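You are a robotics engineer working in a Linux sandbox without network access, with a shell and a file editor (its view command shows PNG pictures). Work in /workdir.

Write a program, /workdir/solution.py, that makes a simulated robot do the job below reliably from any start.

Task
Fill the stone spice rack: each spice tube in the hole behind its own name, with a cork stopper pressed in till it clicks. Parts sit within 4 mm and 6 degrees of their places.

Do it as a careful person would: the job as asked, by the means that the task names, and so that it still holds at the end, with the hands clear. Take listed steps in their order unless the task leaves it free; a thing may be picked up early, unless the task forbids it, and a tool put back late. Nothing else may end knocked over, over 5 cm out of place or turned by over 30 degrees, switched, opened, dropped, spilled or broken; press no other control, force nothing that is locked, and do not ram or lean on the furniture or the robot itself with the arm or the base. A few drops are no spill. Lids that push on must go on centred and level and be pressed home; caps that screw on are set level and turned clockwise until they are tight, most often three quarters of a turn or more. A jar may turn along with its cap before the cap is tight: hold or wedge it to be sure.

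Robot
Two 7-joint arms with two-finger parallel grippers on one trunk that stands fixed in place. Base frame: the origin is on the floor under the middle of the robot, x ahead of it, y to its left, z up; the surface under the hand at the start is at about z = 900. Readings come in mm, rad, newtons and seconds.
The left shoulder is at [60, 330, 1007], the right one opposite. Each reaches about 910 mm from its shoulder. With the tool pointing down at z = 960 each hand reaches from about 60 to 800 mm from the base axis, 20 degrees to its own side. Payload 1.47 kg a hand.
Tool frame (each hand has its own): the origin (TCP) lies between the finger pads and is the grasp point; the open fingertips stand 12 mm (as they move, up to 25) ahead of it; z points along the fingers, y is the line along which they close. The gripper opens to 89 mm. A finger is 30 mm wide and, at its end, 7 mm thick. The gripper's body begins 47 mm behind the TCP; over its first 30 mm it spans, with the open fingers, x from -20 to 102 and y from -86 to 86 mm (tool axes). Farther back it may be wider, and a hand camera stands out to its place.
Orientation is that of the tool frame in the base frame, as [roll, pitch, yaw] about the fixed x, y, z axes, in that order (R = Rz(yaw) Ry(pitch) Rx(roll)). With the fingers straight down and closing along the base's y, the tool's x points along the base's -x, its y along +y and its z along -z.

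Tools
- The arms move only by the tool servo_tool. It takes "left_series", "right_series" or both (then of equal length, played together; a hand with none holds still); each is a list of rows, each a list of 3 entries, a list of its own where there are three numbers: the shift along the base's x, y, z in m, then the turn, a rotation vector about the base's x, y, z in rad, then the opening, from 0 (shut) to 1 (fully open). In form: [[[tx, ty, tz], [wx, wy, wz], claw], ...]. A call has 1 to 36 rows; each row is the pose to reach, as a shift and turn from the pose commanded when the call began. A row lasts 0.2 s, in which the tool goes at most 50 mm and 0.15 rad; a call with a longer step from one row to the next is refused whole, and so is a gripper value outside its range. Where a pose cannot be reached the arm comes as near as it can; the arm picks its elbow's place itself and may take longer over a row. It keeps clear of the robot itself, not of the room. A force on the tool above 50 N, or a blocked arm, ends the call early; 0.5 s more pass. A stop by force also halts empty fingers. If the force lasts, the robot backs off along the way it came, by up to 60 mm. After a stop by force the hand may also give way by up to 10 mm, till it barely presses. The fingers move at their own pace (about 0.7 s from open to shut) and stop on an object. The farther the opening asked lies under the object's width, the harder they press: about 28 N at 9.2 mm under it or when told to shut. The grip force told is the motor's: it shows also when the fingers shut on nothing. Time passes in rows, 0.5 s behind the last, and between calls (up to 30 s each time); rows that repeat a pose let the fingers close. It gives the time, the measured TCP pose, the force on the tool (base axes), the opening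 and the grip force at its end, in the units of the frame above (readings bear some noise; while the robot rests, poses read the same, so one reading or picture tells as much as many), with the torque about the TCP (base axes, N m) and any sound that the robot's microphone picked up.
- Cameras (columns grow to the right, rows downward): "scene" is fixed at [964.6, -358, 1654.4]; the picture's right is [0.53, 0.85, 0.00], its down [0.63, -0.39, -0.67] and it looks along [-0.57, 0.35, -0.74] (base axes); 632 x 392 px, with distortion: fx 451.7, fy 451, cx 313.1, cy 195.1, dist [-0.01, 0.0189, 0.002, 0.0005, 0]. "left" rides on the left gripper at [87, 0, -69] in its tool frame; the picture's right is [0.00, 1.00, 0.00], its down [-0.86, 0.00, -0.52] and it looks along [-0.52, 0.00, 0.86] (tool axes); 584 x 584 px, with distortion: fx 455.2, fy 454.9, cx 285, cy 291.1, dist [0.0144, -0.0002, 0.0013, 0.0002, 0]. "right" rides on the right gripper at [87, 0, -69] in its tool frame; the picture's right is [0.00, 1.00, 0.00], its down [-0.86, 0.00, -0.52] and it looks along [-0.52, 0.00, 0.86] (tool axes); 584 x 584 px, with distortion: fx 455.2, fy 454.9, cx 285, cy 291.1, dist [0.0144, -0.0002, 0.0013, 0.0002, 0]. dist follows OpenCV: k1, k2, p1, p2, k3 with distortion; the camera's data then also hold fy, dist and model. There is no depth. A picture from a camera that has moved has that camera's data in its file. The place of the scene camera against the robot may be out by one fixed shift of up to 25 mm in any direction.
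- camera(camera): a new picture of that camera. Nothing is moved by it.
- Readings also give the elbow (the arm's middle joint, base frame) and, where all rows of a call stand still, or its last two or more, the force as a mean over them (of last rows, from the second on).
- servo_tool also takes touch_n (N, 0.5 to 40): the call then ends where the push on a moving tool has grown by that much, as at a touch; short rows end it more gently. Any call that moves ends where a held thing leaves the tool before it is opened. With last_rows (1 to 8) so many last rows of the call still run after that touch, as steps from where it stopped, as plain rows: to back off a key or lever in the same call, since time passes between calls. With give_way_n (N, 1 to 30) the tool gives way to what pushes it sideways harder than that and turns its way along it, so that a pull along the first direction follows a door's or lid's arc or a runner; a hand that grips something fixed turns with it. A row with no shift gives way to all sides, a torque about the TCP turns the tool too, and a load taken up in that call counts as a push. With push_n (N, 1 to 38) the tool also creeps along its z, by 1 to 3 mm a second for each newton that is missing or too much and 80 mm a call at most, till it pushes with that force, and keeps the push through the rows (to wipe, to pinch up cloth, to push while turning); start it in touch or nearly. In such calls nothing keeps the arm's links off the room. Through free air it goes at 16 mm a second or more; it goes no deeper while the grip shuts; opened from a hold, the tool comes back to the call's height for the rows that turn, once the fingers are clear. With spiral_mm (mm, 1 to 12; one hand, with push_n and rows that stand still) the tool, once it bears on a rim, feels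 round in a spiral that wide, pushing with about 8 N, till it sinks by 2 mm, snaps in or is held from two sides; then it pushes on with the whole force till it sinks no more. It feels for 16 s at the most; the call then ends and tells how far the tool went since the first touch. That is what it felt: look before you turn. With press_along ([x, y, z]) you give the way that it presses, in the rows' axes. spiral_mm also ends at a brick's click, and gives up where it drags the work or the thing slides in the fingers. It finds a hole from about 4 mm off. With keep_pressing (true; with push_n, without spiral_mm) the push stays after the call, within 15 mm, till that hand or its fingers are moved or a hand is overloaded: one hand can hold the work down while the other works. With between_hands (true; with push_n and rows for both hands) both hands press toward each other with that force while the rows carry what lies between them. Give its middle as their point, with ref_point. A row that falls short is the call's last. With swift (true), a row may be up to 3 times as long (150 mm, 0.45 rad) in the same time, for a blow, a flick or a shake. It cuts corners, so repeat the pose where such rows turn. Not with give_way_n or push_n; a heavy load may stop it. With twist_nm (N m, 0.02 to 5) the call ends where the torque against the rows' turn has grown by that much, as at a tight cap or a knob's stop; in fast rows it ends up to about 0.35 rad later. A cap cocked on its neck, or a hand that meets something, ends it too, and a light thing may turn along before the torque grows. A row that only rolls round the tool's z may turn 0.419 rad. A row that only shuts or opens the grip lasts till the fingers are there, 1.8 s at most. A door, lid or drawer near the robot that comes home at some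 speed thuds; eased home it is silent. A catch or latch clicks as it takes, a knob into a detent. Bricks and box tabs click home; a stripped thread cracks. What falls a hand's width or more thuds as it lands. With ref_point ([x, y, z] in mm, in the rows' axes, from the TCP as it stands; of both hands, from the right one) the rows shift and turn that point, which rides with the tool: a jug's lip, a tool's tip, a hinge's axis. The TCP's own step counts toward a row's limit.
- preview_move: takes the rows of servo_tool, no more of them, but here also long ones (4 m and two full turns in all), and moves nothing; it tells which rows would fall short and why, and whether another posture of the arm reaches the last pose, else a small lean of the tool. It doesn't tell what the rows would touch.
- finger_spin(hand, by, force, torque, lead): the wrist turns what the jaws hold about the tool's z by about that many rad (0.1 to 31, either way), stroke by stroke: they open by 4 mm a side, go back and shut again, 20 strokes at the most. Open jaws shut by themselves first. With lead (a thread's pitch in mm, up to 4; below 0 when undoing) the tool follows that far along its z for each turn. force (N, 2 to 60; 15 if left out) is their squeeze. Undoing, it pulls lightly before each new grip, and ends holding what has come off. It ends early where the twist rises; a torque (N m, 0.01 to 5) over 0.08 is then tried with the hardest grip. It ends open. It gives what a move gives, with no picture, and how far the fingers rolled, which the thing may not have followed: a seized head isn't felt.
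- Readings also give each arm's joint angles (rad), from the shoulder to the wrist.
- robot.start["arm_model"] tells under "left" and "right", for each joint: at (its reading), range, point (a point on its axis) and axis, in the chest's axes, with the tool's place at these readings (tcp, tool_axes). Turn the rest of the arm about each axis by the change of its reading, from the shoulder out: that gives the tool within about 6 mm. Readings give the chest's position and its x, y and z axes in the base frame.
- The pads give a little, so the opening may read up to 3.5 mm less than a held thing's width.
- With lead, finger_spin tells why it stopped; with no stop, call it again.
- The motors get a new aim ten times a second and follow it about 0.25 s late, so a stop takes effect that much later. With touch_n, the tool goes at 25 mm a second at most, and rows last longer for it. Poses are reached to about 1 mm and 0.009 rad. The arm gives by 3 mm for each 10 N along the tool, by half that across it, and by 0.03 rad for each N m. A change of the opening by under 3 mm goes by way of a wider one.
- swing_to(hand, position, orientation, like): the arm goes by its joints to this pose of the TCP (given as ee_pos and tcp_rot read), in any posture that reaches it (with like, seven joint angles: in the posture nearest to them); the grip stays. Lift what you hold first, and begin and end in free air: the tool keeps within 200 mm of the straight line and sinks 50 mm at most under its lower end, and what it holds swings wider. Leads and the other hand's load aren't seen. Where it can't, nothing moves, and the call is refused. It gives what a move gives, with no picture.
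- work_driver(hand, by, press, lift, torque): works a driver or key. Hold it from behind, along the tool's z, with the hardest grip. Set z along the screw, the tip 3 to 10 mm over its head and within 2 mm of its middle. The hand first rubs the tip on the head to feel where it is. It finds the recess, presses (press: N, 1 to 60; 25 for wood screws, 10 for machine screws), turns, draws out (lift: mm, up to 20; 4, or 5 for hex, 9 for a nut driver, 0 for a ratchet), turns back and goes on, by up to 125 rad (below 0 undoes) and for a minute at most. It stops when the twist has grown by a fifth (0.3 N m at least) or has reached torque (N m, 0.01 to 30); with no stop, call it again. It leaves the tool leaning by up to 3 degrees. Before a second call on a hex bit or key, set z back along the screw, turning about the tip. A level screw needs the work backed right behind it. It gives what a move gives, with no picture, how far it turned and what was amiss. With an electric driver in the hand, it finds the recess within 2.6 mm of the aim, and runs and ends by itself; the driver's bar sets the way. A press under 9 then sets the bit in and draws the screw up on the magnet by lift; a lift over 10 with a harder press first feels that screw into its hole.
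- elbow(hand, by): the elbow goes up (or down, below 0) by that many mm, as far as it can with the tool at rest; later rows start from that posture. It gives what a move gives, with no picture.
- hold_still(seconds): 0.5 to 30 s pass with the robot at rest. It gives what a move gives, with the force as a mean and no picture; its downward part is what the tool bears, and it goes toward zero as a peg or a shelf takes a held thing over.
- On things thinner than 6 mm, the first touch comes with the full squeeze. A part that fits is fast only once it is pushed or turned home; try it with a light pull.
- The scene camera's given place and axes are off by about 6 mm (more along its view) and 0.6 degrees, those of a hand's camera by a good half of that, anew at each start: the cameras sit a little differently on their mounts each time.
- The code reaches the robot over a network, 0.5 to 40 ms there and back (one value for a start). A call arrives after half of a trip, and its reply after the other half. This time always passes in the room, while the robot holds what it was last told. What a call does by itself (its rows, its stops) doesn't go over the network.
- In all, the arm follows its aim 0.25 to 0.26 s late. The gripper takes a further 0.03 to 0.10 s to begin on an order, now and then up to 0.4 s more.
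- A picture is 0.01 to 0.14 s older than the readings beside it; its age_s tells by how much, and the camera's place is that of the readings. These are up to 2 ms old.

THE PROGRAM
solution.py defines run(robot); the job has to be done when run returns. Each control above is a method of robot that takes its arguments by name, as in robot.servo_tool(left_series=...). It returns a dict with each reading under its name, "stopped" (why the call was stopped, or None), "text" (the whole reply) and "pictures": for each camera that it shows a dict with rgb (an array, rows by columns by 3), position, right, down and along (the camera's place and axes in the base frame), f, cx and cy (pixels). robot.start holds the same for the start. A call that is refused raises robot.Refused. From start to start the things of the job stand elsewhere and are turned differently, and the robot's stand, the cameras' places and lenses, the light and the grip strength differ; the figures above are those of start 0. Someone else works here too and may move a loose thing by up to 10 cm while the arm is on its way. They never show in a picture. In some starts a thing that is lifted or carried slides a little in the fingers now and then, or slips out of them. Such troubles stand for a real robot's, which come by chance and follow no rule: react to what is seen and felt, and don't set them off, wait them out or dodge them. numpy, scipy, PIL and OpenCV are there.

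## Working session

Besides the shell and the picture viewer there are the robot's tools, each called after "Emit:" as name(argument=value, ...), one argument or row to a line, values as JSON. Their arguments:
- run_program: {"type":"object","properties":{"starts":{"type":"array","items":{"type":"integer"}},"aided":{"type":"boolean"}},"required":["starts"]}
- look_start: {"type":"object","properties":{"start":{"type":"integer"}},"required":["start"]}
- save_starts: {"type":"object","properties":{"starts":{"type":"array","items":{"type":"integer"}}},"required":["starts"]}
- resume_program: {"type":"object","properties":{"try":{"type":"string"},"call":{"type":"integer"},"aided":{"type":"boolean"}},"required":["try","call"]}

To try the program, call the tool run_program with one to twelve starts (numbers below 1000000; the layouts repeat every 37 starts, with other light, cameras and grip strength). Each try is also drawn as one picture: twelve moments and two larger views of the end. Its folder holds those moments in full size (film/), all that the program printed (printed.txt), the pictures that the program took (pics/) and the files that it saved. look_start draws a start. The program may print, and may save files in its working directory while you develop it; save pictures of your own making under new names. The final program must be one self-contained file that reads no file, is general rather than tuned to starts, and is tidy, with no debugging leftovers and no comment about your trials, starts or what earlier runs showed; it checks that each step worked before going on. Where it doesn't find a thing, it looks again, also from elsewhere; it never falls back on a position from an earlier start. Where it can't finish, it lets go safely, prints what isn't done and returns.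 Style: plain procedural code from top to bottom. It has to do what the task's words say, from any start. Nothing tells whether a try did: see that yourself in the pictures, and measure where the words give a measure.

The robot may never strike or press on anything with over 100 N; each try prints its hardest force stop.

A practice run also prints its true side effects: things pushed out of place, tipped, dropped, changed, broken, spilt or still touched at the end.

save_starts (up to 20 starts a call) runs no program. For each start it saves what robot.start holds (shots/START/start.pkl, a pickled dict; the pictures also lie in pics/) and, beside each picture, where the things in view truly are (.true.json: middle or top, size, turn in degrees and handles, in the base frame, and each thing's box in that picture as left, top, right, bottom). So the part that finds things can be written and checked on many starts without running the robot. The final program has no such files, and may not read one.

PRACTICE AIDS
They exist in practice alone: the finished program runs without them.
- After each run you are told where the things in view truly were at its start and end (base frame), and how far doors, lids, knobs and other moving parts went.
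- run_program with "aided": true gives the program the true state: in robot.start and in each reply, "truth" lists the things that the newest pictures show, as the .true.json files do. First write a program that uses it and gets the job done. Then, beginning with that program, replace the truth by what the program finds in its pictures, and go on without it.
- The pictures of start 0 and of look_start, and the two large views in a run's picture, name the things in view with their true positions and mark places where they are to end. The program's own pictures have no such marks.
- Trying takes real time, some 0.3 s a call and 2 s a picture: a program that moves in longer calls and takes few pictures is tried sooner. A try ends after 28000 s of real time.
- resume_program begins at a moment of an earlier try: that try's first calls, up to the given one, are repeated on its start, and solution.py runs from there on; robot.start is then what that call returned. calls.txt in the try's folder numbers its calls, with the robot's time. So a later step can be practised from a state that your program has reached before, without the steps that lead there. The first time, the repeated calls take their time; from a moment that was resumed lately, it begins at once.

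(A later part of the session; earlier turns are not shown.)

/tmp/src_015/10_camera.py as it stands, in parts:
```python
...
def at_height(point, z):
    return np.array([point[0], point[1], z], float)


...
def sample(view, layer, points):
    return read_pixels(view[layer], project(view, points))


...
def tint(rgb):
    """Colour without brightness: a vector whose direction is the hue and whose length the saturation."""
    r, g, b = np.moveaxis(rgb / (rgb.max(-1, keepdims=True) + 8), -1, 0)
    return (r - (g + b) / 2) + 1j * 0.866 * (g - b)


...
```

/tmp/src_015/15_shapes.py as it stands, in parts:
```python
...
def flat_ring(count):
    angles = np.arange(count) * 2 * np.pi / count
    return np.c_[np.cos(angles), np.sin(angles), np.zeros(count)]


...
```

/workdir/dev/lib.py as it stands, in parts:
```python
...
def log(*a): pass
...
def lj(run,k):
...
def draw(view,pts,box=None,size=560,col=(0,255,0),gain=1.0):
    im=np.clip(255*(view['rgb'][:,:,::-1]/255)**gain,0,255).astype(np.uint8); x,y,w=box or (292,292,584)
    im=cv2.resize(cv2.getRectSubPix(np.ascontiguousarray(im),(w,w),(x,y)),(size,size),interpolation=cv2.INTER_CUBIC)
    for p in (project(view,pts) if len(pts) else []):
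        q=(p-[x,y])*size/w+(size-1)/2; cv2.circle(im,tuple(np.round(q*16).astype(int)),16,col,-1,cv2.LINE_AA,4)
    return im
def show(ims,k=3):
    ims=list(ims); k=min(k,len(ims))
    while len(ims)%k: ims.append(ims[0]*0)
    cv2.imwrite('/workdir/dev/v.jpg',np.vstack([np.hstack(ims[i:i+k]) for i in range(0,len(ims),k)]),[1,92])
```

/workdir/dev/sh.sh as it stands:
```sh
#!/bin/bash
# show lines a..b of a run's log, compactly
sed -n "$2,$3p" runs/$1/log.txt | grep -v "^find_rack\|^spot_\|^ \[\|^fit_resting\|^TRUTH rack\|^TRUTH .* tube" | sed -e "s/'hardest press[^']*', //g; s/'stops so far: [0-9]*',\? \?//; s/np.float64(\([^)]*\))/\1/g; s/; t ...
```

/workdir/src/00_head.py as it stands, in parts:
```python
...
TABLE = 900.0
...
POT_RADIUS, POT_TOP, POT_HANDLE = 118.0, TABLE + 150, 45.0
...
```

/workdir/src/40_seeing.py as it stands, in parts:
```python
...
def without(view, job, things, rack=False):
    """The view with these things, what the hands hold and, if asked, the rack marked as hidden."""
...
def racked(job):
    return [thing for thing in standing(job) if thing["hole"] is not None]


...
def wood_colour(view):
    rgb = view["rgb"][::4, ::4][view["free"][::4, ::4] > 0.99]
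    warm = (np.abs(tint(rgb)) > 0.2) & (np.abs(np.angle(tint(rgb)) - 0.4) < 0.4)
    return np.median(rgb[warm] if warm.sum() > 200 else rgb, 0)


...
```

Emit:
run_program(
  starts=[194,195,196,197,199,201,202,204,209,210,216,217],
  aided=true,
)

```text
start 194: the program ran to its end; ended at 720 s after 558 calls; force stops 0; side effects: none; picture: runs/016_start194/film.png
truly, at the start (base frame, mm): stone spice rack middle [532.0, 34.0, 919.0], turned 42.0 degrees; cinnamon tube middle [480.0, 314.0, 963.0], turned -110.0 degrees; cloves tube middle [538.0, 295.0, 963.0], turned -85.0 degrees; star anise tube middle [476.0, 362.0, 963.0], turned -60.0 degrees; cardamom tube middle [530.0, 391.0, 963.0], turned -110.0 degrees; orange peel tube middle [484.0, 267.0, 963.0], turned -85.0 degrees; allspice tube middle [534.0, 343.0, 963.0], turned -60.0 degrees; ginger tube middle [542.0, 248.0, 963.0], turned -110.0 degrees; cork stopper middle [421.0, -157.0, 913.0], turned -110.0 degrees; cork stopper middle [397.0, -212.0, 913.0], turned -88.0 degrees; cork stopper middle [458.0, -343.0, 913.0], turned -59.0 degrees; cork stopper middle [487.0, -180.0, 913.0], turned -120.0 degrees; cork stopper middle [484.0, -245.0, 913.0], turned -100.0 degrees; cork stopper middle [669.0, -164.0, 913.0], turned -78.0 degrees; cork stopper middle [588.0, -278.0, 913.0], turned -58.0 degrees; tube carrier middle [508.0, 317.0, 915.0], turned -85.0 degrees
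truly, at the end (base frame, mm): stone spice rack middle [532.0, 34.0, 919.0], turned 42.0 degrees; cinnamon tube middle [427.0, -42.0, 963.0], turned -83.0 degrees; cloves tube middle [458.0, -14.0, 963.0], turned -37.0 degrees; star anise tube middle [491.0, 15.0, 963.0], turned -50.0 degrees; cardamom tube middle [523.0, 44.0, 963.0], turned -91.0 degrees; orange peel tube middle [556.0, 72.0, 963.0], turned -125.0 degrees; allspice tube middle [587.0, 100.0, 963.0], turned 30.0 degrees; ginger tube middle [618.0, 131.0, 963.0], turned -66.0 degrees; cork stopper middle [427.0, -42.0, 1019.0], turned -159.0 degrees; cork stopper middle [587.0, 100.0, 1019.0], turned 3.0 degrees; cork stopper middle [491.0, 15.0, 1019.0], turned -42.0 degrees; cork stopper middle [618.0, 131.0, 1019.0], turned -52.0 degrees; cork stopper middle [458.0, -14.0, 1019.0], turned -72.0 degrees; cork stopper middle [556.0, 72.0, 1019.0], turned -17.0 degrees; cork stopper middle [523.0, 44.0, 1019.0], turned 38.0 degrees; tube carrier middle [507.0, 317.0, 915.0], turned -85.0 degrees
The rack is filled and corked.

start 195: the program ran to its end; ended at 655 s after 529 calls; force stops 0; side effects: none; picture: runs/016_start195/film.png
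truly, at the start (base frame, mm): stone spice rack middle [623.0, -51.0, 919.0], turned 177.0 degrees; cinnamon tube middle [648.0, 231.0, 963.0], turned -113.0 degrees; cloves tube middle [705.0, 209.0, 963.0], turned -88.0 degrees; star anise tube middle [647.0, 279.0, 963.0], turned -63.0 degrees; cardamom tube middle [702.0, 305.0, 963.0], turned -113.0 degrees; orange peel tube middle [650.0, 183.0, 963.0], turned -88.0 degrees; allspice tube middle [704.0, 257.0, 963.0], turned -63.0 degrees; ginger tube middle [706.0, 161.0, 963.0], turned -113.0 degrees; cork stopper middle [528.0, -205.0, 913.0], turned -73.0 degrees; cork stopper middle [586.0, -289.0, 913.0], turned 23.0 degrees; cork stopper middle [481.0, -413.0, 913.0], turned -91.0 degrees; cork stopper middle [700.0, -298.0, 913.0], turned -16.0 degrees; cork stopper middle [725.0, -425.0, 913.0], turned -67.0 degrees; cork stopper middle [652.0, -234.0, 913.0], turned -111.0 degrees; cork stopper middle [648.0, -310.0, 913.0], turned 168.0 degrees; tube carrier middle [676.0, 232.0, 915.0], turned -88.0 degrees
truly, at the end (base frame, mm): stone spice rack middle [623.0, -51.0, 919.0], turned 177.0 degrees; cinnamon tube middle [750.0, -72.0, 963.0], turned -146.0 degrees; cloves tube middle [709.0, -70.0, 963.0], turned -20.0 degrees; star anise tube middle [664.0, -68.0, 963.0], turned -61.0 degrees; cardamom tube middle [623.0, -66.0, 963.0], turned -61.0 degrees; orange peel tube middle [579.0, -62.0, 963.0], turned -89.0 degrees; allspice tube middle [536.0, -60.0, 963.0], turned -68.0 degrees; ginger tube middle [493.0, -58.0, 963.0], turned -113.0 degrees; cork stopper middle [750.0, -72.0, 1019.0], turned -57.0 degrees; cork stopper middle [536.0, -60.0, 1019.0], turned 30.0 degrees; cork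 stopper middle [579.0, -62.0, 1019.0], turned -61.0 degrees; cork stopper middle [623.0, -66.0, 1019.0], turned -4.0 degrees; cork stopper middle [493.0, -58.0, 1019.0], turned 18.0 degrees; cork stopper middle [664.0, -68.0, 1019.0], turned -113.0 degrees; cork stopper middle [709.0, -70.0, 1019.0], turned -175.0 degrees; tube carrier middle [676.0, 232.0, 915.0], turned -88.0 degrees
The rack is filled and corked.

start 196: the program ran to its end; ended at 653 s after 519 calls; force stops 0; side effects: none; picture: runs/016_start196/film.png
truly, at the start (base frame, mm): stone spice rack middle [619.0, -35.0, 919.0], turned -15.0 degrees; cinnamon tube middle [464.0, 269.0, 963.0], turned -133.0 degrees; cloves tube middle [510.0, 229.0, 963.0], turned -108.0 degrees; star anise tube middle [479.0, 315.0, 963.0], turned -83.0 degrees; cardamom tube middle [539.0, 320.0, 963.0], turned -133.0 degrees; orange peel tube middle [449.0, 223.0, 963.0], turned -108.0 degrees; allspice tube middle [525.0, 275.0, 963.0], turned -83.0 degrees; ginger tube middle [495.0, 183.0, 963.0], turned -133.0 degrees; cork stopper middle [455.0, -154.0, 913.0], turned -101.0 degrees; cork stopper middle [425.0, -303.0, 913.0], turned -68.0 degrees; cork stopper middle [485.0, -375.0, 913.0], turned -74.0 degrees; cork stopper middle [484.0, -256.0, 913.0], turned -80.0 degrees; cork stopper middle [551.0, -351.0, 913.0], turned -96.0 degrees; cork stopper middle [557.0, -231.0, 913.0], turned -57.0 degrees; cork stopper middle [627.0, -318.0, 913.0], turned 122.0 degrees; tube carrier middle [491.0, 260.0, 915.0], turned -108.0 degrees
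truly, at the end (base frame, mm): stone spice rack middle [619.0, -35.0, 919.0], turned -15.0 degrees; cinnamon tube middle [498.0, 14.0, 963.0], turned -150.0 degrees; cloves tube middle [539.0, 3.0, 963.0], turned -116.0 degrees; star anise tube middle [580.0, -9.0, 963.0], turned -171.0 degrees; cardamom tube middle [622.0, -21.0, 963.0], turned -154.0 degrees; orange peel tube middle [663.0, -31.0, 963.0], turned 177.0 degrees; allspice tube middle [705.0, -43.0, 963.0], turned 144.0 degrees; ginger tube middle [747.0, -55.0, 963.0], turned 131.0 degrees; cork stopper middle [747.0, -55.0, 1019.0], turned -81.0 degrees; cork stopper middle [539.0, 3.0, 1019.0], turned -35.0 degrees; cork stopper middle [622.0, -21.0, 1019.0], turned -62.0 degrees; cork stopper middle [663.0, -31.0, 1019.0], turned -44.0 degrees; cork stopper middle [580.0, -9.0, 1019.0], turned -104.0 degrees; cork stopper middle [705.0, -43.0, 1019.0], turned -38.0 degrees; cork stopper middle [498.0, 14.0, 1019.0], turned 122.0 degrees; tube carrier middle [491.0, 260.0, 915.0], turned -108.0 degrees
The rack is filled and corked.

start 197: the program ran to its end; ended at 648 s after 508 calls; force stops 0; side effects: none; picture: runs/016_start197/film.png
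truly, at the start (base frame, mm): stone spice rack middle [572.0, -7.0, 919.0], turned -174.0 degrees; cinnamon tube middle [519.0, 157.0, 963.0], turned -87.0 degrees; cloves tube middle [579.0, 162.0, 963.0], turned -62.0 degrees; star anise tube middle [496.0, 200.0, 963.0], turned -37.0 degrees; cardamom tube middle [534.0, 247.0, 963.0], turned -87.0 degrees; orange peel tube middle [541.0, 115.0, 963.0], turned -62.0 degrees; allspice tube middle [557.0, 205.0, 963.0], turned -37.0 degrees; ginger tube middle [602.0, 120.0, 963.0], turned -87.0 degrees; cork stopper middle [491.0, -127.0, 913.0], turned -124.0 degrees; cork stopper middle [504.0, -192.0, 913.0], turned -86.0 degrees; cork stopper middle [433.0, -270.0, 913.0], turned -111.0 degrees; cork stopper middle [584.0, -169.0, 913.0], turned -81.0 degrees; cork stopper middle [470.0, -356.0, 913.0], turned -97.0 degrees; cork stopper middle [691.0, -159.0, 913.0], turned -117.0 degrees; cork stopper middle [721.0, -266.0, 913.0], turned -88.0 degrees; tube carrier middle [543.0, 170.0, 915.0], turned -62.0 degrees
truly, at the end (base frame, mm): stone spice rack middle [572.0, -7.0, 919.0], turned -174.0 degrees; cinnamon tube middle [702.0, -8.0, 963.0], turned -82.0 degrees; cloves tube middle [660.0, -11.0, 963.0], turned 1.0 degrees; star anise tube middle [616.0, -17.0, 963.0], turned -28.0 degrees; cardamom tube middle [575.0, -21.0, 963.0], turned -53.0 degrees; orange peel tube middle [531.0, -26.0, 963.0], turned -50.0 degrees; allspice tube middle [487.0, -30.0, 963.0], turned -33.0 degrees; ginger tube middle [445.0, -34.0, 963.0], turned -71.0 degrees; cork stopper middle [616.0, -17.0, 1019.0], turned -124.0 degrees; cork stopper middle [702.0, -8.0, 1019.0], turned -54.0 degrees; cork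 stopper middle [445.0, -34.0, 1019.0], turned -79.0 degrees; cork stopper middle [660.0, -11.0, 1019.0], turned -48.0 degrees; cork stopper middle [487.0, -30.0, 1019.0], turned -80.0 degrees; cork stopper middle [575.0, -21.0, 1019.0], turned -89.0 degrees; cork stopper middle [531.0, -26.0, 1019.0], turned -59.0 degrees; tube carrier middle [543.0, 170.0, 915.0], turned -62.0 degrees
The rack is filled and corked.

start 199: the program ran to its end; ended at 707 s after 549 calls; force stops 0; side effects: none; picture: runs/016_start199/film.png
truly, at the start (base frame, mm): stone spice rack middle [625.0, 39.0, 919.0], turned -24.0 degrees; cinnamon tube middle [530.0, 385.0, 963.0], turned -122.0 degrees; cloves tube middle [583.0, 354.0, 963.0], turned -97.0 degrees; star anise tube middle [536.0, 432.0, 963.0], turned -72.0 degrees; cardamom tube middle [595.0, 449.0, 963.0], turned -122.0 degrees; orange peel tube middle [524.0, 337.0, 963.0], turned -97.0 degrees; allspice tube middle [589.0, 402.0, 963.0], turned -72.0 degrees; ginger tube middle [577.0, 306.0, 963.0], turned -122.0 degrees; cork stopper middle [468.0, -113.0, 913.0], turned -67.0 degrees; cork stopper middle [426.0, -262.0, 913.0], turned 38.0 degrees; cork stopper middle [479.0, -272.0, 913.0], turned -91.0 degrees; cork stopper middle [646.0, -131.0, 913.0], turned -84.0 degrees; cork stopper middle [530.0, -311.0, 913.0], turned -60.0 degrees; cork stopper middle [542.0, -201.0, 913.0], turned -37.0 degrees; cork stopper middle [633.0, -286.0, 913.0], turned -95.0 degrees; tube carrier middle [558.0, 381.0, 915.0], turned -97.0 degrees
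truly, at the end (base frame, mm): stone spice rack middle [625.0, 39.0, 919.0], turned -24.0 degrees; cinnamon tube middle [514.0, 105.0, 963.0], turned -145.0 degrees; cloves tube middle [552.0, 87.0, 963.0], turned -117.0 degrees; star anise tube middle [592.0, 69.0, 963.0], turned -176.0 degrees; cardamom tube middle [630.0, 51.0, 963.0], turned -148.0 degrees; orange peel tube middle [670.0, 35.0, 963.0], turned -177.0 degrees; allspice tube middle [710.0, 17.0, 963.0], turned 152.0 degrees; ginger tube middle [748.0, -1.0, 963.0], turned 139.0 degrees; cork stopper middle [748.0, -1.0, 1019.0], turned -47.0 degrees; cork stopper middle [630.0, 51.0, 1019.0], turned 77.0 degrees; cork stopper middle [592.0, 69.0, 1019.0], turned -104.0 degrees; cork stopper middle [710.0, 17.0, 1019.0], turned -72.0 degrees; cork stopper middle [552.0, 87.0, 1019.0], turned -72.0 degrees; cork stopper middle [670.0, 35.0, 1019.0], turned -16.0 degrees; cork stopper middle [514.0, 105.0, 1019.0], turned -72.0 degrees; tube carrier middle [558.0, 381.0, 915.0], turned -97.0 degrees
The rack is filled and corked.

start 201: the program ran to its end; ended at 681 s after 511 calls; force stops 0; side effects: none; picture: runs/016_start201/film.png
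truly, at the start (base frame, mm): stone spice rack middle [669.0, 78.0, 919.0], turned 177.0 degrees; cinnamon tube middle [587.0, 269.0, 963.0], turned -100.0 degrees; cloves tube middle [647.0, 260.0, 963.0], turned -75.0 degrees; star anise tube middle [574.0, 316.0, 963.0], turned -50.0 degrees; cardamom tube middle [622.0, 353.0, 963.0], turned -100.0 degrees; orange peel tube middle [599.0, 223.0, 963.0], turned -75.0 degrees; allspice tube middle [635.0, 307.0, 963.0], turned -50.0 degrees; ginger tube middle [659.0, 214.0, 963.0], turned -100.0 degrees; cork stopper middle [648.0, -64.0, 913.0], turned -96.0 degrees; cork stopper middle [588.0, -122.0, 913.0], turned -125.0 degrees; cork stopper middle [580.0, -339.0, 913.0], turned -87.0 degrees; cork stopper middle [662.0, -117.0, 913.0], turned -80.0 degrees; cork stopper middle [605.0, -218.0, 913.0], turned -63.0 degrees; cork stopper middle [740.0, -117.0, 913.0], turned -90.0 degrees; cork stopper middle [726.0, -305.0, 913.0], turned 6.0 degrees; last board on the long bench middle [600.0, -795.0, 904.0], turned -90.0 degrees
truly, at the end (base frame, mm): stone spice rack middle [669.0, 78.0, 919.0], turned 177.0 degrees; cinnamon tube middle [798.0, 56.0, 963.0], turned -124.0 degrees; cloves tube middle [754.0, 58.0, 963.0], turned -14.0 degrees; star anise tube middle [711.0, 61.0, 963.0], turned -59.0 degrees; cardamom tube middle [668.0, 65.0, 963.0], turned -69.0 degrees; orange peel tube middle [626.0, 67.0, 963.0], turned -84.0 degrees; allspice tube middle [583.0, 68.0, 963.0], turned -59.0 degrees; ginger tube middle [540.0, 70.0, 963.0], turned -98.0 degrees; cork stopper middle [754.0, 58.0, 1019.0], turned -80.0 degrees; cork stopper middle [711.0, 61.0, 1019.0], turned -100.0 degrees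; cork stopper middle [583.0, 68.0, 1019.0], turned -70.0 degrees; cork stopper middle [668.0, 65.0, 1019.0], turned -65.0 degrees; cork stopper middle [798.0, 56.0, 1019.0], turned -30.0 degrees; cork stopper middle [626.0, 67.0, 1019.0], turned -87.0 degrees; cork stopper middle [540.0, 70.0, 1019.0], turned 82.0 degrees; tube carrier middle [614.0, 276.0, 915.0], turned -75.0 degrees
The rack is filled and corked.

start 202: the program ran to its end; ended at 835 s after 676 calls; force stops 0; side effects: none; picture: runs/016_start202/film.png
truly, at the start (base frame, mm): stone spice rack middle [560.0, 32.0, 919.0], turned -70.0 degrees; cinnamon tube middle [440.0, 361.0, 963.0], turned -122.0 degrees; cloves tube middle [492.0, 331.0, 963.0], turned -97.0 degrees; star anise tube middle [446.0, 409.0, 963.0], turned -72.0 degrees; cardamom tube middle [504.0, 426.0, 963.0], turned -122.0 degrees; orange peel tube middle [434.0, 314.0, 963.0], turned -97.0 degrees; allspice tube middle [498.0, 378.0, 963.0], turned -72.0 degrees; ginger tube middle [486.0, 283.0, 963.0], turned -122.0 degrees; cork stopper middle [423.0, -81.0, 913.0], turned -65.0 degrees; cork stopper middle [440.0, -203.0, 913.0], turned -92.0 degrees; cork stopper middle [426.0, -268.0, 913.0], turned -107.0 degrees; cork stopper middle [546.0, -222.0, 913.0], turned -93.0 degrees; cork stopper middle [677.0, -166.0, 913.0], turned 127.0 degrees; cork stopper middle [492.0, -185.0, 913.0], turned -174.0 degrees; cork stopper middle [692.0, -288.0, 913.0], turned -118.0 degrees; tube carrier middle [468.0, 358.0, 915.0], turned -97.0 degrees
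truly, at the end (base frame, mm): stone spice rack middle [560.0, 32.0, 919.0], turned -70.0 degrees; cinnamon tube middle [529.0, 158.0, 963.0], turned -178.0 degrees; cloves tube middle [544.0, 118.0, 963.0], turned -153.0 degrees; star anise tube middle [558.0, 77.0, 963.0], turned -124.0 degrees; cardamom tube middle [572.0, 37.0, 963.0], turned 175.0 degrees; orange peel tube middle [588.0, -2.0, 963.0], turned 156.0 degrees; allspice tube middle [604.0, -44.0, 963.0], turned 177.0 degrees; ginger tube middle [618.0, -83.0, 963.0], turned 118.0 degrees; cork stopper middle [544.0, 118.0, 1019.0], turned -77.0 degrees; cork stopper middle [558.0, 77.0, 1019.0], turned -128.0 degrees; cork stopper middle [588.0, -2.0, 1019.0], turned -107.0 degrees; cork stopper middle [529.0, 158.0, 1019.0], turned -89.0 degrees; cork stopper middle [604.0, -44.0, 1019.0], turned -153.0 degrees; cork stopper middle [572.0, 37.0, 1019.0], turned 174.0 degrees; cork stopper middle [618.0, -83.0, 1019.0], turned 6.0 degrees; tube carrier middle [468.0, 358.0, 915.0], turned -97.0 degrees
Setback: a part would not go in
Setback: the right hand was held up on its way
Setback: the right hand was held up on its way
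The rack is filled and corked.

start 204: the program ran to its end; ended at 720 s after 564 calls; force stops 0; side effects: none; picture: runs/016_start204/film.png
truly, at the start (base frame, mm): stone spice rack middle [595.0, -8.0, 919.0], turned -90.0 degrees; cinnamon tube middle [491.0, 302.0, 963.0], turned -101.0 degrees; cloves tube middle [551.0, 292.0, 963.0], turned -76.0 degrees; star anise tube middle [480.0, 348.0, 963.0], turned -51.0 degrees; cardamom tube middle [528.0, 385.0, 963.0], turned -101.0 degrees; orange peel tube middle [503.0, 255.0, 963.0], turned -76.0 degrees; allspice tube middle [540.0, 338.0, 963.0], turned -51.0 degrees; ginger tube middle [563.0, 245.0, 963.0], turned -101.0 degrees; cork stopper middle [383.0, -208.0, 913.0], turned -113.0 degrees; cork stopper middle [419.0, -278.0, 913.0], turned -117.0 degrees; cork stopper middle [429.0, -355.0, 913.0], turned -7.0 degrees; cork stopper middle [497.0, -244.0, 913.0], turned -67.0 degrees; cork stopper middle [503.0, -311.0, 913.0], turned -59.0 degrees; cork stopper middle [610.0, -273.0, 913.0], turned -103.0 degrees; cork stopper middle [618.0, -324.0, 913.0], turned -86.0 degrees; tube carrier middle [518.0, 308.0, 915.0], turned -76.0 degrees
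truly, at the end (base frame, mm): stone spice rack middle [595.0, -8.0, 919.0], turned -90.0 degrees; cinnamon tube middle [610.0, 122.0, 963.0], turned -121.0 degrees; cloves tube middle [610.0, 79.0, 963.0], turned -161.0 degrees; star anise tube middle [610.0, 36.0, 963.0], turned -83.0 degrees; cardamom tube middle [608.0, -7.0, 963.0], turned 163.0 degrees; orange peel tube middle [610.0, -52.0, 963.0], turned 136.0 degrees; allspice tube middle [610.0, -93.0, 963.0], turned -57.0 degrees; ginger tube middle [610.0, -136.0, 963.0], turned 115.0 degrees; cork stopper middle [610.0, 122.0, 1019.0], turned -104.0 degrees; cork stopper middle [610.0, -52.0, 1019.0], turned -31.0 degrees; cork stopper middle [608.0, -7.0, 1019.0], turned 98.0 degrees; cork stopper middle [610.0, 79.0, 1019.0], turned -92.0 degrees; cork stopper middle [610.0, 36.0, 1019.0], turned 10.0 degrees; cork stopper middle [610.0, -93.0, 1019.0], turned 13.0 degrees; cork stopper middle [610.0, -136.0, 1019.0], turned 38.0 degrees; tube carrier middle [518.0, 308.0, 915.0], turned -76.0 degrees
Setback: a part is no longer where it was
The rack is filled and corked.

start 209: the program ran to its end; ended at 676 s after 525 calls; force stops 0; side effects: none; picture: runs/016_start209/film.png
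truly, at the start (base frame, mm): stone spice rack middle [635.0, -89.0, 919.0], turned 144.0 degrees; cinnamon tube middle [559.0, 167.0, 963.0], turned -114.0 degrees; cloves tube middle [616.0, 144.0, 963.0], turned -89.0 degrees; star anise tube middle [558.0, 215.0, 963.0], turned -64.0 degrees; cardamom tube middle [614.0, 240.0, 963.0], turned -114.0 degrees; orange peel tube middle [561.0, 119.0, 963.0], turned -89.0 degrees; allspice tube middle [615.0, 192.0, 963.0], turned -64.0 degrees; ginger tube middle [617.0, 96.0, 963.0], turned -114.0 degrees; cork stopper middle [506.0, -290.0, 913.0], turned 17.0 degrees; cork stopper middle [473.0, -361.0, 913.0], turned -89.0 degrees; cork stopper middle [580.0, -455.0, 913.0], turned -109.0 degrees; cork stopper middle [567.0, -283.0, 913.0], turned 86.0 degrees; cork stopper middle [710.0, -336.0, 913.0], turned -52.0 degrees; cork stopper middle [646.0, -293.0, 913.0], turned -75.0 degrees; cork stopper middle [735.0, -392.0, 913.0], turned -77.0 degrees
truly, at the end (base frame, mm): stone spice rack middle [635.0, -89.0, 919.0], turned 144.0 degrees; cinnamon tube middle [731.0, -178.0, 963.0], turned -153.0 degrees; cloves tube middle [696.0, -152.0, 963.0], turned -37.0 degrees; star anise tube middle [661.0, -125.0, 963.0], turned -91.0 degrees; cardamom tube middle [628.0, -100.0, 963.0], turned -90.0 degrees; orange peel tube middle [592.0, -74.0, 963.0], turned -105.0 degrees; allspice tube middle [558.0, -49.0, 963.0], turned -88.0 degrees; ginger tube middle [523.0, -25.0, 963.0], turned -130.0 degrees; cork stopper middle [696.0, -152.0, 1019.0], turned -11.0 degrees; cork stopper middle [592.0, -74.0, 1019.0], turned -104.0 degrees; cork stopper middle [558.0, -49.0, 1019.0], turned -118.0 degrees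; cork stopper middle [731.0, -178.0, 1019.0], turned 73.0 degrees; cork stopper middle [628.0, -100.0, 1019.0], turned -65.0 degrees; cork stopper middle [661.0, -125.0, 1019.0], turned -96.0 degrees; cork stopper middle [523.0, -25.0, 1019.0], turned -42.0 degrees; tube carrier middle [587.0, 166.0, 915.0], turned -89.0 degrees
The rack is filled and corked.

start 210: the program ran to its end; ended at 653 s after 550 calls; force stops 0; side effects: none; picture: runs/016_start210/film.png
truly, at the start (base frame, mm): stone spice rack middle [614.0, -69.0, 919.0], turned 29.0 degrees; cinnamon tube middle [523.0, 217.0, 963.0], turned -137.0 degrees; cloves tube middle [566.0, 173.0, 963.0], turned -112.0 degrees; star anise tube middle [542.0, 261.0, 963.0], turned -87.0 degrees; cardamom tube middle [603.0, 262.0, 963.0], turned -137.0 degrees; orange peel tube middle [505.0, 172.0, 963.0], turned -112.0 degrees; allspice tube middle [584.0, 217.0, 963.0], turned -87.0 degrees; ginger tube middle [548.0, 129.0, 963.0], turned -137.0 degrees; cork stopper middle [445.0, -247.0, 913.0], turned -73.0 degrees; cork stopper middle [443.0, -335.0, 913.0], turned -79.0 degrees; cork stopper middle [466.0, -419.0, 913.0], turned -84.0 degrees; cork stopper middle [546.0, -303.0, 913.0], turned -105.0 degrees; cork stopper middle [648.0, -294.0, 913.0], turned -86.0 degrees; cork stopper middle [730.0, -249.0, 913.0], turned -121.0 degrees; cork stopper middle [613.0, -399.0, 913.0], turned -76.0 degrees; tube carrier middle [549.0, 206.0, 915.0], turned -112.0 degrees
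truly, at the end (base frame, mm): stone spice rack middle [614.0, -69.0, 919.0], turned 29.0 degrees; cinnamon tube middle [494.0, -119.0, 963.0], turned -169.0 degrees; cloves tube middle [532.0, -98.0, 963.0], turned -68.0 degrees; star anise tube middle [570.0, -77.0, 963.0], turned -140.0 degrees; cardamom tube middle [607.0, -58.0, 963.0], turned -109.0 degrees; orange peel tube middle [645.0, -36.0, 963.0], turned -140.0 degrees; allspice tube middle [682.0, -15.0, 963.0], turned -171.0 degrees; ginger tube middle [720.0, 5.0, 963.0], turned -173.0 degrees; cork stopper middle [720.0, 5.0, 1019.0], turned -13.0 degrees; cork stopper middle [532.0, -98.0, 1019.0], turned -52.0 degrees; cork stopper middle [494.0, -119.0, 1019.0], turned -44.0 degrees; cork stopper middle [682.0, -15.0, 1019.0], turned -81.0 degrees; cork stopper middle [645.0, -36.0, 1019.0], turned -62.0 degrees; cork stopper middle [607.0, -58.0, 1019.0], turned -100.0 degrees; cork stopper middle [570.0, -77.0, 1019.0], turned -8.0 degrees; tube carrier middle [549.0, 206.0, 915.0], turned -112.0 degrees
The rack is filled and corked.

start 216: the program ran to its end; ended at 879 s after 682 calls; force stops 0; side effects: none; picture: runs/016_start216/film.png
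truly, at the start (base frame, mm): stone spice rack middle [550.0, -78.0, 919.0], turned -91.0 degrees; cinnamon tube middle [477.0, 261.0, 963.0], turned -139.0 degrees; cloves tube middle [518.0, 216.0, 963.0], turned -114.0 degrees; star anise tube middle [496.0, 305.0, 963.0], turned -89.0 degrees; cardamom tube middle [557.0, 303.0, 963.0], turned -139.0 degrees; orange peel tube middle [457.0, 217.0, 963.0], turned -114.0 degrees; allspice tube middle [538.0, 260.0, 963.0], turned -89.0 degrees; ginger tube middle [498.0, 172.0, 963.0], turned -139.0 degrees; cork stopper middle [397.0, -277.0, 913.0], turned -92.0 degrees; cork stopper middle [381.0, -335.0, 913.0], turned -107.0 degrees; cork stopper middle [455.0, -455.0, 913.0], turned -79.0 degrees; cork stopper middle [450.0, -237.0, 913.0], turned -116.0 degrees; cork stopper middle [498.0, -319.0, 913.0], turned 57.0 degrees; cork stopper middle [623.0, -215.0, 913.0], turned -86.0 degrees; cork stopper middle [592.0, -301.0, 913.0], turned -110.0 degrees; tube carrier middle [502.0, 249.0, 915.0], turned -114.0 degrees
truly, at the end (base frame, mm): stone spice rack middle [550.0, -78.0, 919.0], turned -91.0 degrees; cinnamon tube middle [567.0, 51.0, 963.0], turned -159.0 degrees; cloves tube middle [565.0, 8.0, 963.0], turned 170.0 degrees; star anise tube middle [565.0, -37.0, 963.0], turned 131.0 degrees; cardamom tube middle [564.0, -80.0, 963.0], turned 153.0 degrees; orange peel tube middle [564.0, -122.0, 963.0], turned -142.0 degrees; allspice tube middle [563.0, -166.0, 963.0], turned 91.0 degrees; ginger tube middle [561.0, -208.0, 963.0], turned 113.0 degrees; cork stopper middle [563.0, -166.0, 1019.0], turned 0.0 degrees; cork stopper middle [561.0, -208.0, 1019.0], turned 13.0 degrees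; cork stopper middle [564.0, -122.0, 1019.0], turned -38.0 degrees; cork stopper middle [565.0, 8.0, 1019.0], turned -139.0 degrees; cork stopper middle [565.0, -37.0, 1019.0], turned 121.0 degrees; cork stopper middle [567.0, 51.0, 1019.0], turned -58.0 degrees; cork stopper middle [564.0, -80.0, 1019.0], turned -47.0 degrees; tube carrier middle [502.0, 249.0, 915.0], turned -114.0 degrees
Setback: no hand can get there
Setback: a part would not go in
The rack is filled and corked.

start 217: the program ran to its end; ended at 741 s after 588 calls; force stops 0; side effects: none; picture: runs/016_start217/film.png
truly, at the start (base frame, mm): stone spice rack middle [584.0, -36.0, 919.0], turned -94.0 degrees; cinnamon tube middle [501.0, 283.0, 963.0], turned -124.0 degrees; cloves tube middle [552.0, 251.0, 963.0], turned -99.0 degrees; star anise tube middle [508.0, 331.0, 963.0], turned -74.0 degrees; cardamom tube middle [567.0, 346.0, 963.0], turned -124.0 degrees; orange peel tube middle [493.0, 236.0, 963.0], turned -99.0 degrees; allspice tube middle [560.0, 298.0, 963.0], turned -74.0 degrees; ginger tube middle [545.0, 204.0, 963.0], turned -124.0 degrees; cork stopper middle [462.0, -141.0, 913.0], turned -120.0 degrees; cork stopper middle [451.0, -288.0, 913.0], turned -127.0 degrees; cork stopper middle [485.0, -393.0, 913.0], turned -75.0 degrees; cork stopper middle [529.0, -250.0, 913.0], turned -144.0 degrees; cork stopper middle [667.0, -297.0, 913.0], turned -81.0 degrees; cork stopper middle [641.0, -237.0, 913.0], turned -67.0 degrees; cork stopper middle [588.0, -249.0, 913.0], turned -103.0 degrees; tube carrier middle [528.0, 279.0, 915.0], turned -99.0 degrees
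truly, at the end (base frame, mm): stone spice rack middle [584.0, -36.0, 919.0], turned -94.0 degrees; cinnamon tube middle [606.0, 91.0, 963.0], turned -140.0 degrees; cloves tube middle [604.0, 48.0, 963.0], turned -131.0 degrees; star anise tube middle [601.0, 6.0, 963.0], turned -82.0 degrees; cardamom tube middle [597.0, -37.0, 963.0], turned 156.0 degrees; orange peel tube middle [596.0, -80.0, 963.0], turned 129.0 degrees; allspice tube middle [592.0, -123.0, 963.0], turned 102.0 degrees; ginger tube middle [589.0, -166.0, 963.0], turned -156.0 degrees; cork stopper middle [606.0, 91.0, 1019.0], turned -129.0 degrees; cork stopper middle [596.0, -80.0, 1019.0], turned -66.0 degrees; cork stopper middle [601.0, 6.0, 1019.0], turned -3.0 degrees; cork stopper middle [604.0, 48.0, 1019.0], turned -84.0 degrees; cork stopper middle [589.0, -166.0, 1019.0], turned -1.0 degrees; cork stopper middle [592.0, -123.0, 1019.0], turned -43.0 degrees; cork stopper middle [597.0, -37.0, 1019.0], turned -48.0 degrees; tube carrier middle [528.0, 279.0, 915.0], turned -99.0 degrees
Setback: a part would not go in
The rack is filled and corked.
```

```bash
cd /workdir; grep -l leant runs/016*/log.txt; for s in 202 216 217; do echo == $s; grep -n "^SETBACK" runs/016_start$s/log.txt; done; n=$(grep -n "^SETBACK a part would" runs/016_start217/log.txt | cut -d: -f1); p=$(head -$n runs/016_start217/log.txt | grep -n "^plan" | tail -1 | cut -d: -f1); dev/sh.sh 016_start217 $p $n 260 | sed 's/ el \[.*\] q \[[^]]*\]//' | cut -c1-200 | grep -v "PIC\|^ #[0-9]* [lr] \[" | head -70
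```

```text
== 202
463:SETBACK a part would not go in
983:SETBACK the right hand was held up on its way
1025:SETBACK the right hand was held up on its way
== 216
259:SETBACK no hand can get there
493:SETBACK a part would not go in
== 217
534:SETBACK a part would not go in
plan [0.8, 0.33, -0.17, 'cloves', 'left', None]
 #274 l T4 [550.7 252.3 1048.6] [-9.9 19.1] F [-0.7, -0.9, 0.0] g 35.7 
refit cloves [-2.41 -0.77 0. ] 0.6
is_that_tube 0.0
TRUTH cloves [550.23 251.67 900. ] [-1.77 0.67] 
 #276 l T4 [547.2 252.1 995.1] [-9.9 18.8] F [-0.8, -0.1, -0.3] g 35.7 
note_hold [-0.44 -0.08 -0.15] [-28.23 0.24 90.95]
putting 0.6 [18.79 -94. ]
see_held [0. -0.12 0.38] 0.9 1.21 1.17 
TRUTH held [-0.07 -2.27 7.89] 0 BIG
check_rack [-0.69 0.21 -0. ] 1.0 165
 #288 l T4 [603.9 52.3 1052.6] [-94. 18.5] F [0.4, -0.6, 0.1] g 26.9 
see_held [0. 0. 0.38] 0.9 1.19 1.15 
TRUTH held [0.01 -2.92 7.61] 0 BIG
check_rack [0.17 -0.24 0. ] 1.0 103
 #290 l T4 [603.6 51.7 1039.2] [-94. 18.9] F [0.3, -0.2, -0.9] g 26.9 
 #291 l T3 [605. 51.5 1024.3] [-94. 18.8] F [0.8, 0.6, 0.6] g 26.9 ["stopped in row 8 (left hand): TOUCH
lower 929.1
 #292 l T7 [604.6 52.9 1022.8] [-93.9 18.8] F [0.7, 2.0, -2.4] g 26.9 ["stopped in row 4 (left hand): TOUCH
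lower 927.6
 #293 l T12 [605. 52.7 995.1] [-93.9 18.7] F [-2.3, 4.5, 7.3] g 26.9 
lower 899.9
putting 3.6 [18.79 -94. ]
see_held [0. 0. 0.38] 0.9 1.2 1.17 
TRUTH held [-0.52 -2.55 8.41] 0 BIG
check_rack [-0.03 0.15 0. ] 1.0 165
 #300 l T4 [603.9 51. 1051.2] [-93.9 18.8] F [-1.3, 0.2, -0.3] g 26.9 
see_held [0. 0. 0.38] 0.9 1.17 1.15 
TRUTH held [0.02 -2.42 8. ] 0 BIG
check_rack [0.06 -0.08 0. ] 1.0 101
 #302 l T4 [604.3 51.4 1039.7] [-94.4 18.8] F [-0.3, -0.4, -0.9] g 26.9 
 #303 l T3 [604.6 51.8 1023.8] [-94.3 18.8] F [0.1, 0.7, -0.9] g 26.9 ["stopped in row 9 (left hand): TOUCH
lower 928.6
 #304 l T7 [605.1 52.8 996.6] [-94.3 18.9] F [-0.4, 3.4, 0.8] g 26.9 
lower 901.4
putting 3.7 [18.79 78. ]
see_held [0. 0. 0.] 0.3 1.36 1.33 
TRUTH held [0.32 2.67 7.9 ] 0 BIG
check_rack [0.15 0.31 -0. ] 1.0 110
 #314 l T4 [604. 46. 1050.3] [77.8 18.8] F [-0.6, -0.6, -0.7] g 26.9 
see_held [0. 0. 0.] 0.3 1.37 1.34 
TRUTH held [0.59 2.46 7.9 ] 0 BIG
check_rack [0.18 -0.21 -0. ] 1.0 46
 #316 l T4 [604.4 47. 1040.4] [77.8 18.7] F [-0.4, -0.4, -0.4] g 26.9 
 #317 l T3 [603.8 45.7 1006.7] [77.8 18.5] F [-0.1, -2.8, 0.5] g 26.9 ["stopped in row 16 (left hand): TOUCH
lower 911.5
 #318 l T7 [603.3 45.6 996. ] [77.7 18.4] F [-1.1, -2.4, 1.4] g 26.9 
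lower 900.8
putting 0.0 [18.79 -38. ]
 #323 l T4 [478.4 1.8 1039.5] [-37.8 18.8] F [1.0, 0.1, 0.1] g 26.9 
see_held [-0.25 -0.12 0.38] 0.3 1.38 1.35 
TRUTH held [1.44 -1.39 7.7 ] 0 BIG
 #325 l T4 [478.1 1.3 1009.9] [-38.2 18.7] F [0.8, 0.1, 0.5] g 26.9 
 #326 l T3 [477.6 1.7 987.4] [-38.2 19. ] F [-0.4, 0.2, 1.2] g 26.9 ["stopped in row 12 (left hand): TOUCH
lower 892.2
SETBACK a part would not go in
```

```bash
cd /workdir; grep -h "^TRUTH .* tube \[" runs/01[2-6]*/log.txt | awk -F'[][]' '{split($2,a," "); print a[3]}' | sort | uniq -c; for r in runs/01[2-6]*; do awk -v r=$r '/^plan/{exit} /^TRUTH .* tube \[.*900\. /{print r, $0}' $r/log.txt; done; for s in 202:463 216:493; do n=${s#*:}; s=${s%:*}; p=$(head -$n runs/016_start$s/log.txt | grep -n "^plan" | tail -1 | cut -d: -f1); dev/sh.sh 016_start$s $p $n 260 | grep "^plan\|refit\|TRUTH\|lower" | head -9; done; dev/sh.sh 016_start216 250 260 | cut -c1-150;  dev/sh.sh 016_start202 960 1026 | cut -c1-175 | grep -v "^looks_like\|^TRUTH cork\|PIC" | (head -16; echo ...; tail -12)
```

```text
     18 900.
    391 908.
runs/014_start103 TRUTH allspice tube [539.51 256.57 900.  ] [0.51 0.57] 
runs/015_start103 TRUTH allspice tube [539.12 256.39 900.  ] [0.12 0.39] 
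plan [0.92, 0.33, 1.43, 'star anise', 'left', None]
refit star anise [1.32 -3.1 0. ] 0.64
TRUTH star anise [445.52 407.68 900. ] [-0.48 -1.32] 
TRUTH held [0.6 -1.08 8.4 ] 0 BIG
TRUTH held [0.5 -1.28 8.4 ] 0 BIG
lower 927.3
lower 901.8
TRUTH held [0.25 -1.32 8.3 ] 0 BIG
TRUTH held [-0.04 -2. 8.4 ] 0 BIG
plan [0.7, 0.33, 0.59, 'orange peel', 'left', None]
refit orange peel [-0.84 0.02 0. ] 0.73
TRUTH orange peel [455.42 216.33 900. ] [-1.58 -0.67] 
TRUTH held [0.57 -1.69 8.4 ] 0 BIG
TRUTH held [0.62 -1.82 7.7 ] 0 BIG
lower 928.4
lower 928.1
lower 926.8
TRUTH held [0.08 -2.44 7.5 ] 0 BIG
 #160 l [559.5 -206.6 1003.1] [-46.3 31. ] F [0.2, -0.8, 1.0] g 32.7 el [226 217 1227] q [0.5 0.6 0.4 1.4 -0.4 0.7 0.2] 
 #161 l [557.7 -206.1 1090. ] [-46.3 31. ] F [-0.3, 0.2, -0.3] g 32.7 el [219 216 1233] q [0.5 0.6 0.5 1.2 -0.3 0.9 0.2] 
 #162 l [461.2 -176.3 1090.2] [-46.2 31.1] F [-0.5, -1.4, 0.5] g 32.7 el [142 260 1286] q [0.4 0.2 0.5 1.7 -0.2 0.8 0.3] 
 #163 l [461.5 -176.1 1089.5] [-46.1 31. ] F [0.7, 0.6, 0.0] g 32.7 el [142 260 1286] q [0.4 0.2 0.5 1.7 -0.2 0.8 0.3] 
 PIC 26 left
check_rack [-0.13 0.33 0. ] 1.0 215
is_seated [-1.03 0.39 -0. ] 0.78
next_hole [(4.268849211466941, 0), (1.8652761047967596, 5)]
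plan [inf, 0.1, -2.62, 'allspice', 'left', None]
SETBACK no hand can get there
 #165 l [509.4 -79.7 1209.9] [-41. 31.] F [0.9, 0.9, -0.8] g 32.7 el [120 282 1296] q [0.3 0.1 0.5 1.5 -0.1 1.1 0.1] 
 #578 r [603.7 -48.8 1041.2] [94. 25.2] F [-0.3, -0.1, 0.3] g 35.8 el [219 -323 1261] q [-0.2 0.4 0.6 1.5 0.2 1.2 -1.3] 
 #579 r [602.6 -49.4 1090.7] [93.9 25.2] F [0.2, -0.5, -1.0] g 35.8 el [218 -324 1260] q [-0.1 0.4 0.6 1.3 0.2 1.3 -1.2] 
 #580 r [534.8 -107.1 1089.3] [94.3 30.8] F [0.1, -0.5, -0.3] g 35.8 el [127 -324 1297] q [-0.4 0.1 0.6 1.7 0.5 1.3 -1.5] 
 #581 r [534.9 -106.8 1089.5] [94.4 30.8] F [0.0, 0.7, 0.1] g 35.8 el [128 -326 1296] q [-0.4 0.1 0.6 1.7 0.5 1.3 -1.5] 
check_rack [0.24 0.06 0. ] 1.0 138
is_seated [0.57 -0.33 -0. ] 0.94
next_hole [(0.708545964767622, 6), (0.708545964767622, 6)]
plan [9.71, 0.33, 0.03, 'cork', 'right', None]
 #583 r [571.5 -147.9 1089.2] [72.9 28.3] F [0.3, -0.8, -0.1] g 39.4 el [115 -322 1300] q [-0.4 0. 0.6 1.8 0.5 1.1 -1.2] 
 #584 r [603.9 -191.4 1091. ] [51.9 25.2] F [0.7, -0.2, 0.4] g 39.4 el [118 -325 1298] q [-0.4 0. 0.6 1.8 0.3 1. -0.9] 
 #585 r [640.4 -231.2 1090.3] [30. 22.4] F [0.0, 0.8, -0.4] g 39.4 el [138 -336 1293] q [-0.4 0.1 0.5 1.7 0.1 1. -0.4] 
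 #586 r [664. -259.8 1089.4] [16.4 20.9] F [-0.3, 0.1, 0.1] g 39.4 el [162 -338 1288] q [-0.3 0.2 0.5 1.6 -0. 1. -0.2] 
 #587 r [687.3 -287.4 1090.9] [2.2 18.9] F [-0.3, 0.3, -1.5] g 39.4 el [189 -345 1272] q [-0.3 0.3 0.4 1.5 -0.2 1.1 0.1] 
 #588 r T4 [687.3 -287.6 1084.2] [1.8 19. ] F [-0.5, -0.4, -0.2] g 39.4 el [190 -344 1276] q [-0.3 0.3 0.4 1.5 -0.2 1.1 0.1] 
refit None [-0. -0.01 -0. ] 0.82
 #590 r T4 [687.5 -288.7 1021.6] [1.8 19.1] F [0.5, -0.7, 0.9] g 39.4 el [191 -347 1273] q [-0.3 0.3 0.4 1.7 -0.2 0.9 0.1] 
...
```

```bash
cd /workdir; dev/sh.sh 016_start202 976 1075 | grep "^plan\|^pot\|T4\|SETBACK\|PIC" | sed 's/ el \[.*\] q \[[^]]*\]//' | cut -c1-130 | head -32; grep -n "^pot\|^plant" runs/016_start202/log.txt; python - <<'E'
exec(open('dev/lib.py').read())
L=open('runs/016_start202/log.txt').read().split('\n')
pic=[int(l.split()[1]) for l in L[:983] if l.startswith('  PIC')][-1]
ims=[]
for k in (pic,pic+2,pic+3):
    job,hand,view=lj('016_start202',k)
    ims.append(draw(view,np.vstack([p+POT_RADIUS*flat_ring(48) for p in job['pots']]+[at_height(p,POT_TOP)+(POT_RADIUS+POT_HANDLE)*flat_ring(48) for p in job['pots']]),size=440))
show(ims)
L=open('runs/016_start216/log.txt').read().split('\n')
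job,hand,view=lj('016_start216',26)
for t in job['things']: print(t.get('name'),t['foot'],t['hole'])
E
```

```text
 #590 r T4 [687.5 -288.7 1021.6] [1.8 19.1] F [0.5, -0.7, 0.9] g 39.4 
 #591 r T4 [688.4 -287.1 1017.8] [1.9 19.2] F [0.6, -0.2, 0.2] g 39.1 ["stopped in row 1 (right hand): TOUCH
 #592 r T4 [688.2 -287.6 1018. ] [1.7 19.2] F [0.2, 1.8, 0.0] g 39.1 ["stopped in row 1 (right hand): TOUCH
 #593 r T4 [688.2 -287.5 1017.8] [1.7 19.2] F [-1.0, 0.9, 1.2] g 39.7 ["stopped in row 1 (right hand): TOUCH
SETBACK the right hand was held up on its way
 PIC 104 right
 PIC 105 right
 PIC 106 right
plan [9.84, 0.33, 0.59, 'cork', 'right', None]
 #615 r T4 [686.6 -290.9 1086.1] [34. 19.2] F [0.2, -0.2, 0.1] g 39.7 
 PIC 107 right
 #617 r T4 [688.3 -289.2 1023.5] [34. 18.8] F [-0.4, -0.4, -0.4] g 39.7 
 #618 r T4 [688.5 -289.1 1023. ] [34. 18.8] F [0.3, -0.7, 0.5] g 39.7 ["stopped in row 1 (right hand): TOUCH
 #619 r T4 [688.6 -288.3 1022.3] [34.1 18.7] F [-0.1, -0.1, -0.2] g 39.0 ["stopped in row 1 (right hand): TOUCH
 #620 r T4 [688.7 -288.8 1022.5] [34.1 18.8] F [0.1, 0.9, 1.7] g 39.0 ["stopped in row 1 (right hand): TOUCH
SETBACK the right hand was held up on its way
 PIC 108 right
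 PIC 109 right
 PIC 110 right
plan [9.87, 0.33, -0.52, 'cork', 'right', None]
 #642 r T4 [686.6 -284.4 1084.8] [-30. 19.1] F [0.2, 0.3, -1.1] g 39.4 
 PIC 111 right
 #644 r T4 [687.3 -285.7 991.1] [-30.1 18.6] F [0.0, -0.2, 0.8] g 39.4 
 PIC 112 right
 #646 r T4 [689.1 -284.7 935.7] [-30.1 19. ] F [-1.2, -0.2, 0.6] g 39.4 
 PIC 113 right
1:plant [884.39 252.17 900.  ]
162:pot [ 717.5 -455.   900. ]
cinnamon [476.32 261.05 908.  ] None
star anise [496.17 304.79 908.  ] None
ginger [ 561.65 -207.28  908.  ] 6
allspice [538.1 261.2 900. ] None
orange peel [456.73 217.2  908.  ] None
cardamom [556.54 302.51 908.  ] None
cloves [517.67 215.97 908.  ] None
None [ 591.31 -301.13  900.  ] None
None [439.32  60.39 900.  ] None
None [ 497.01 -319.14  900.  ] None
None [ 449.33 -237.68  900.  ] None
None [ 395.85 -277.52  900.  ] None
None [ 380.69 -335.54  900.  ] None
None [ 454.54 -455.05  900.  ] None
```

View /workdir/dev/v.jpg

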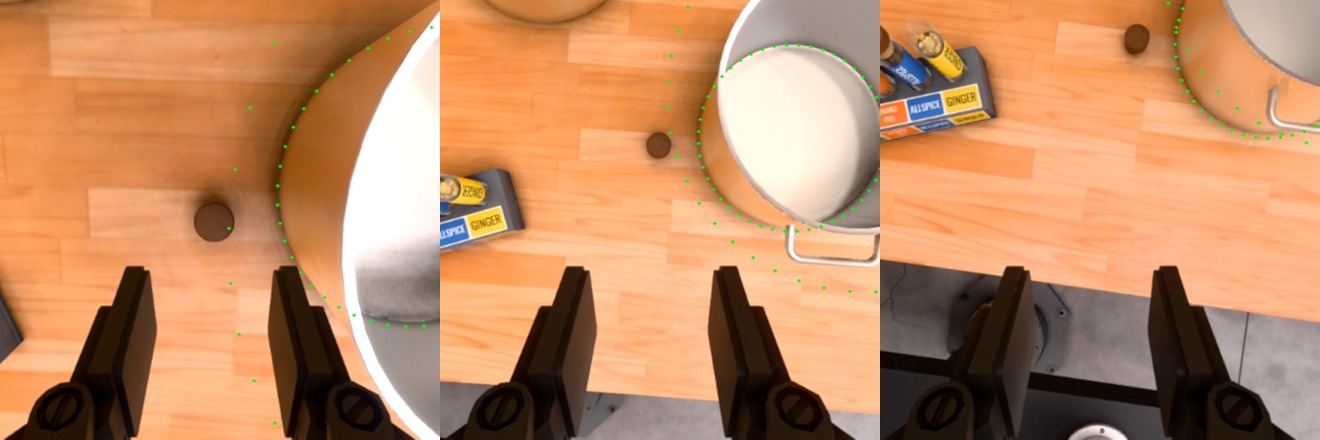

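```bash
cd /workdir; cat > dev/t36.py <<'E'
exec(open('dev/lib.py').read())
import re
def pale_share(views, foot):
    ring = at_height(foot, TABLE + 30) + 19 * flat_ring(36)
    pale = [(np.abs(tint(sample(view, "rgb", ring))) < 0.5 * np.abs(tint(wood_colour(view)))) & (sample(view, "rgb", ring).min(1) > 1.1*wood_colour(view)[2]) for view in views]
    free = np.array([sample(view, "free", ring) for view in views])
    return (free * pale).sum() / (free.sum() + 1e-6)
rows=[]
for run in sorted(glob.glob('runs/01[2-6]_*')):
    name=run.split('/')[1]; pic=0; pics=[]; groups=[]
    for l in open(run+'/log.txt'):
        if l.startswith('  PIC'): pic=int(l.split()[1])
        if l.startswith('find_tubes'):
            if pics and pic!=pics[-1]+1: groups.append(pics); pics=[]
            pics.append(pic)
    groups.append(pics)
    for g in groups:
        if len(g)<2: continue
        V=[lj(name,k) for k in g[:3]]; T={}
        for job,_,_ in V:
            for t in job['truth']:
                if t['name'].endswith(' tube') and t['tilt']<4: T[t['name']]=t
        views=[without(v,job,racked(job),rack=True) for job,_,v in V]
        rk=[t.get('name') for t in racked(V[0][0])]
        for n,t in T.items():
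            if n[:-5] not in rk: rows.append((t['centre'][2],pale_share(views,np.array(t['centre'])),name,g[0],n))
for z in (963,955):
    R=sorted((r for r in rows if abs(r[0]-z)<3),key=lambda r:r[1]); print(z,len(R),np.percentile([r[1] for r in R],[0,5,50,95,100]).round(2)); print(R[:4] if z==963 else R[-4:])
E
python dev/t36.py
```

```text
963 300 [0.47 0.58 0.69 0.78 0.88]
[(963.0, np.float32(0.4722222), '013_start40', 14, 'cardamom tube'), (963.0, np.float32(0.5), '015_start100', 43, 'cardamom tube'), (963.0, np.float32(0.5138889), '016_start195', 14, 'cloves tube'), (963.0, np.float32(0.5277778), '016_start199', 14, 'cardamom tube')]
955 9 [0.   0.   0.03 0.04 0.04]
[(955.0, np.float32(0.027777778), '015_start100', 43, 'cloves tube'), (955.0, np.float32(0.027777778), '016_start217', 58, 'cloves tube'), (955.0, np.float32(0.037037037), '014_start104', 28, 'cloves tube'), (955.0, np.float32(0.041666668), '014_start101', 26, 'allspice tube')]
```

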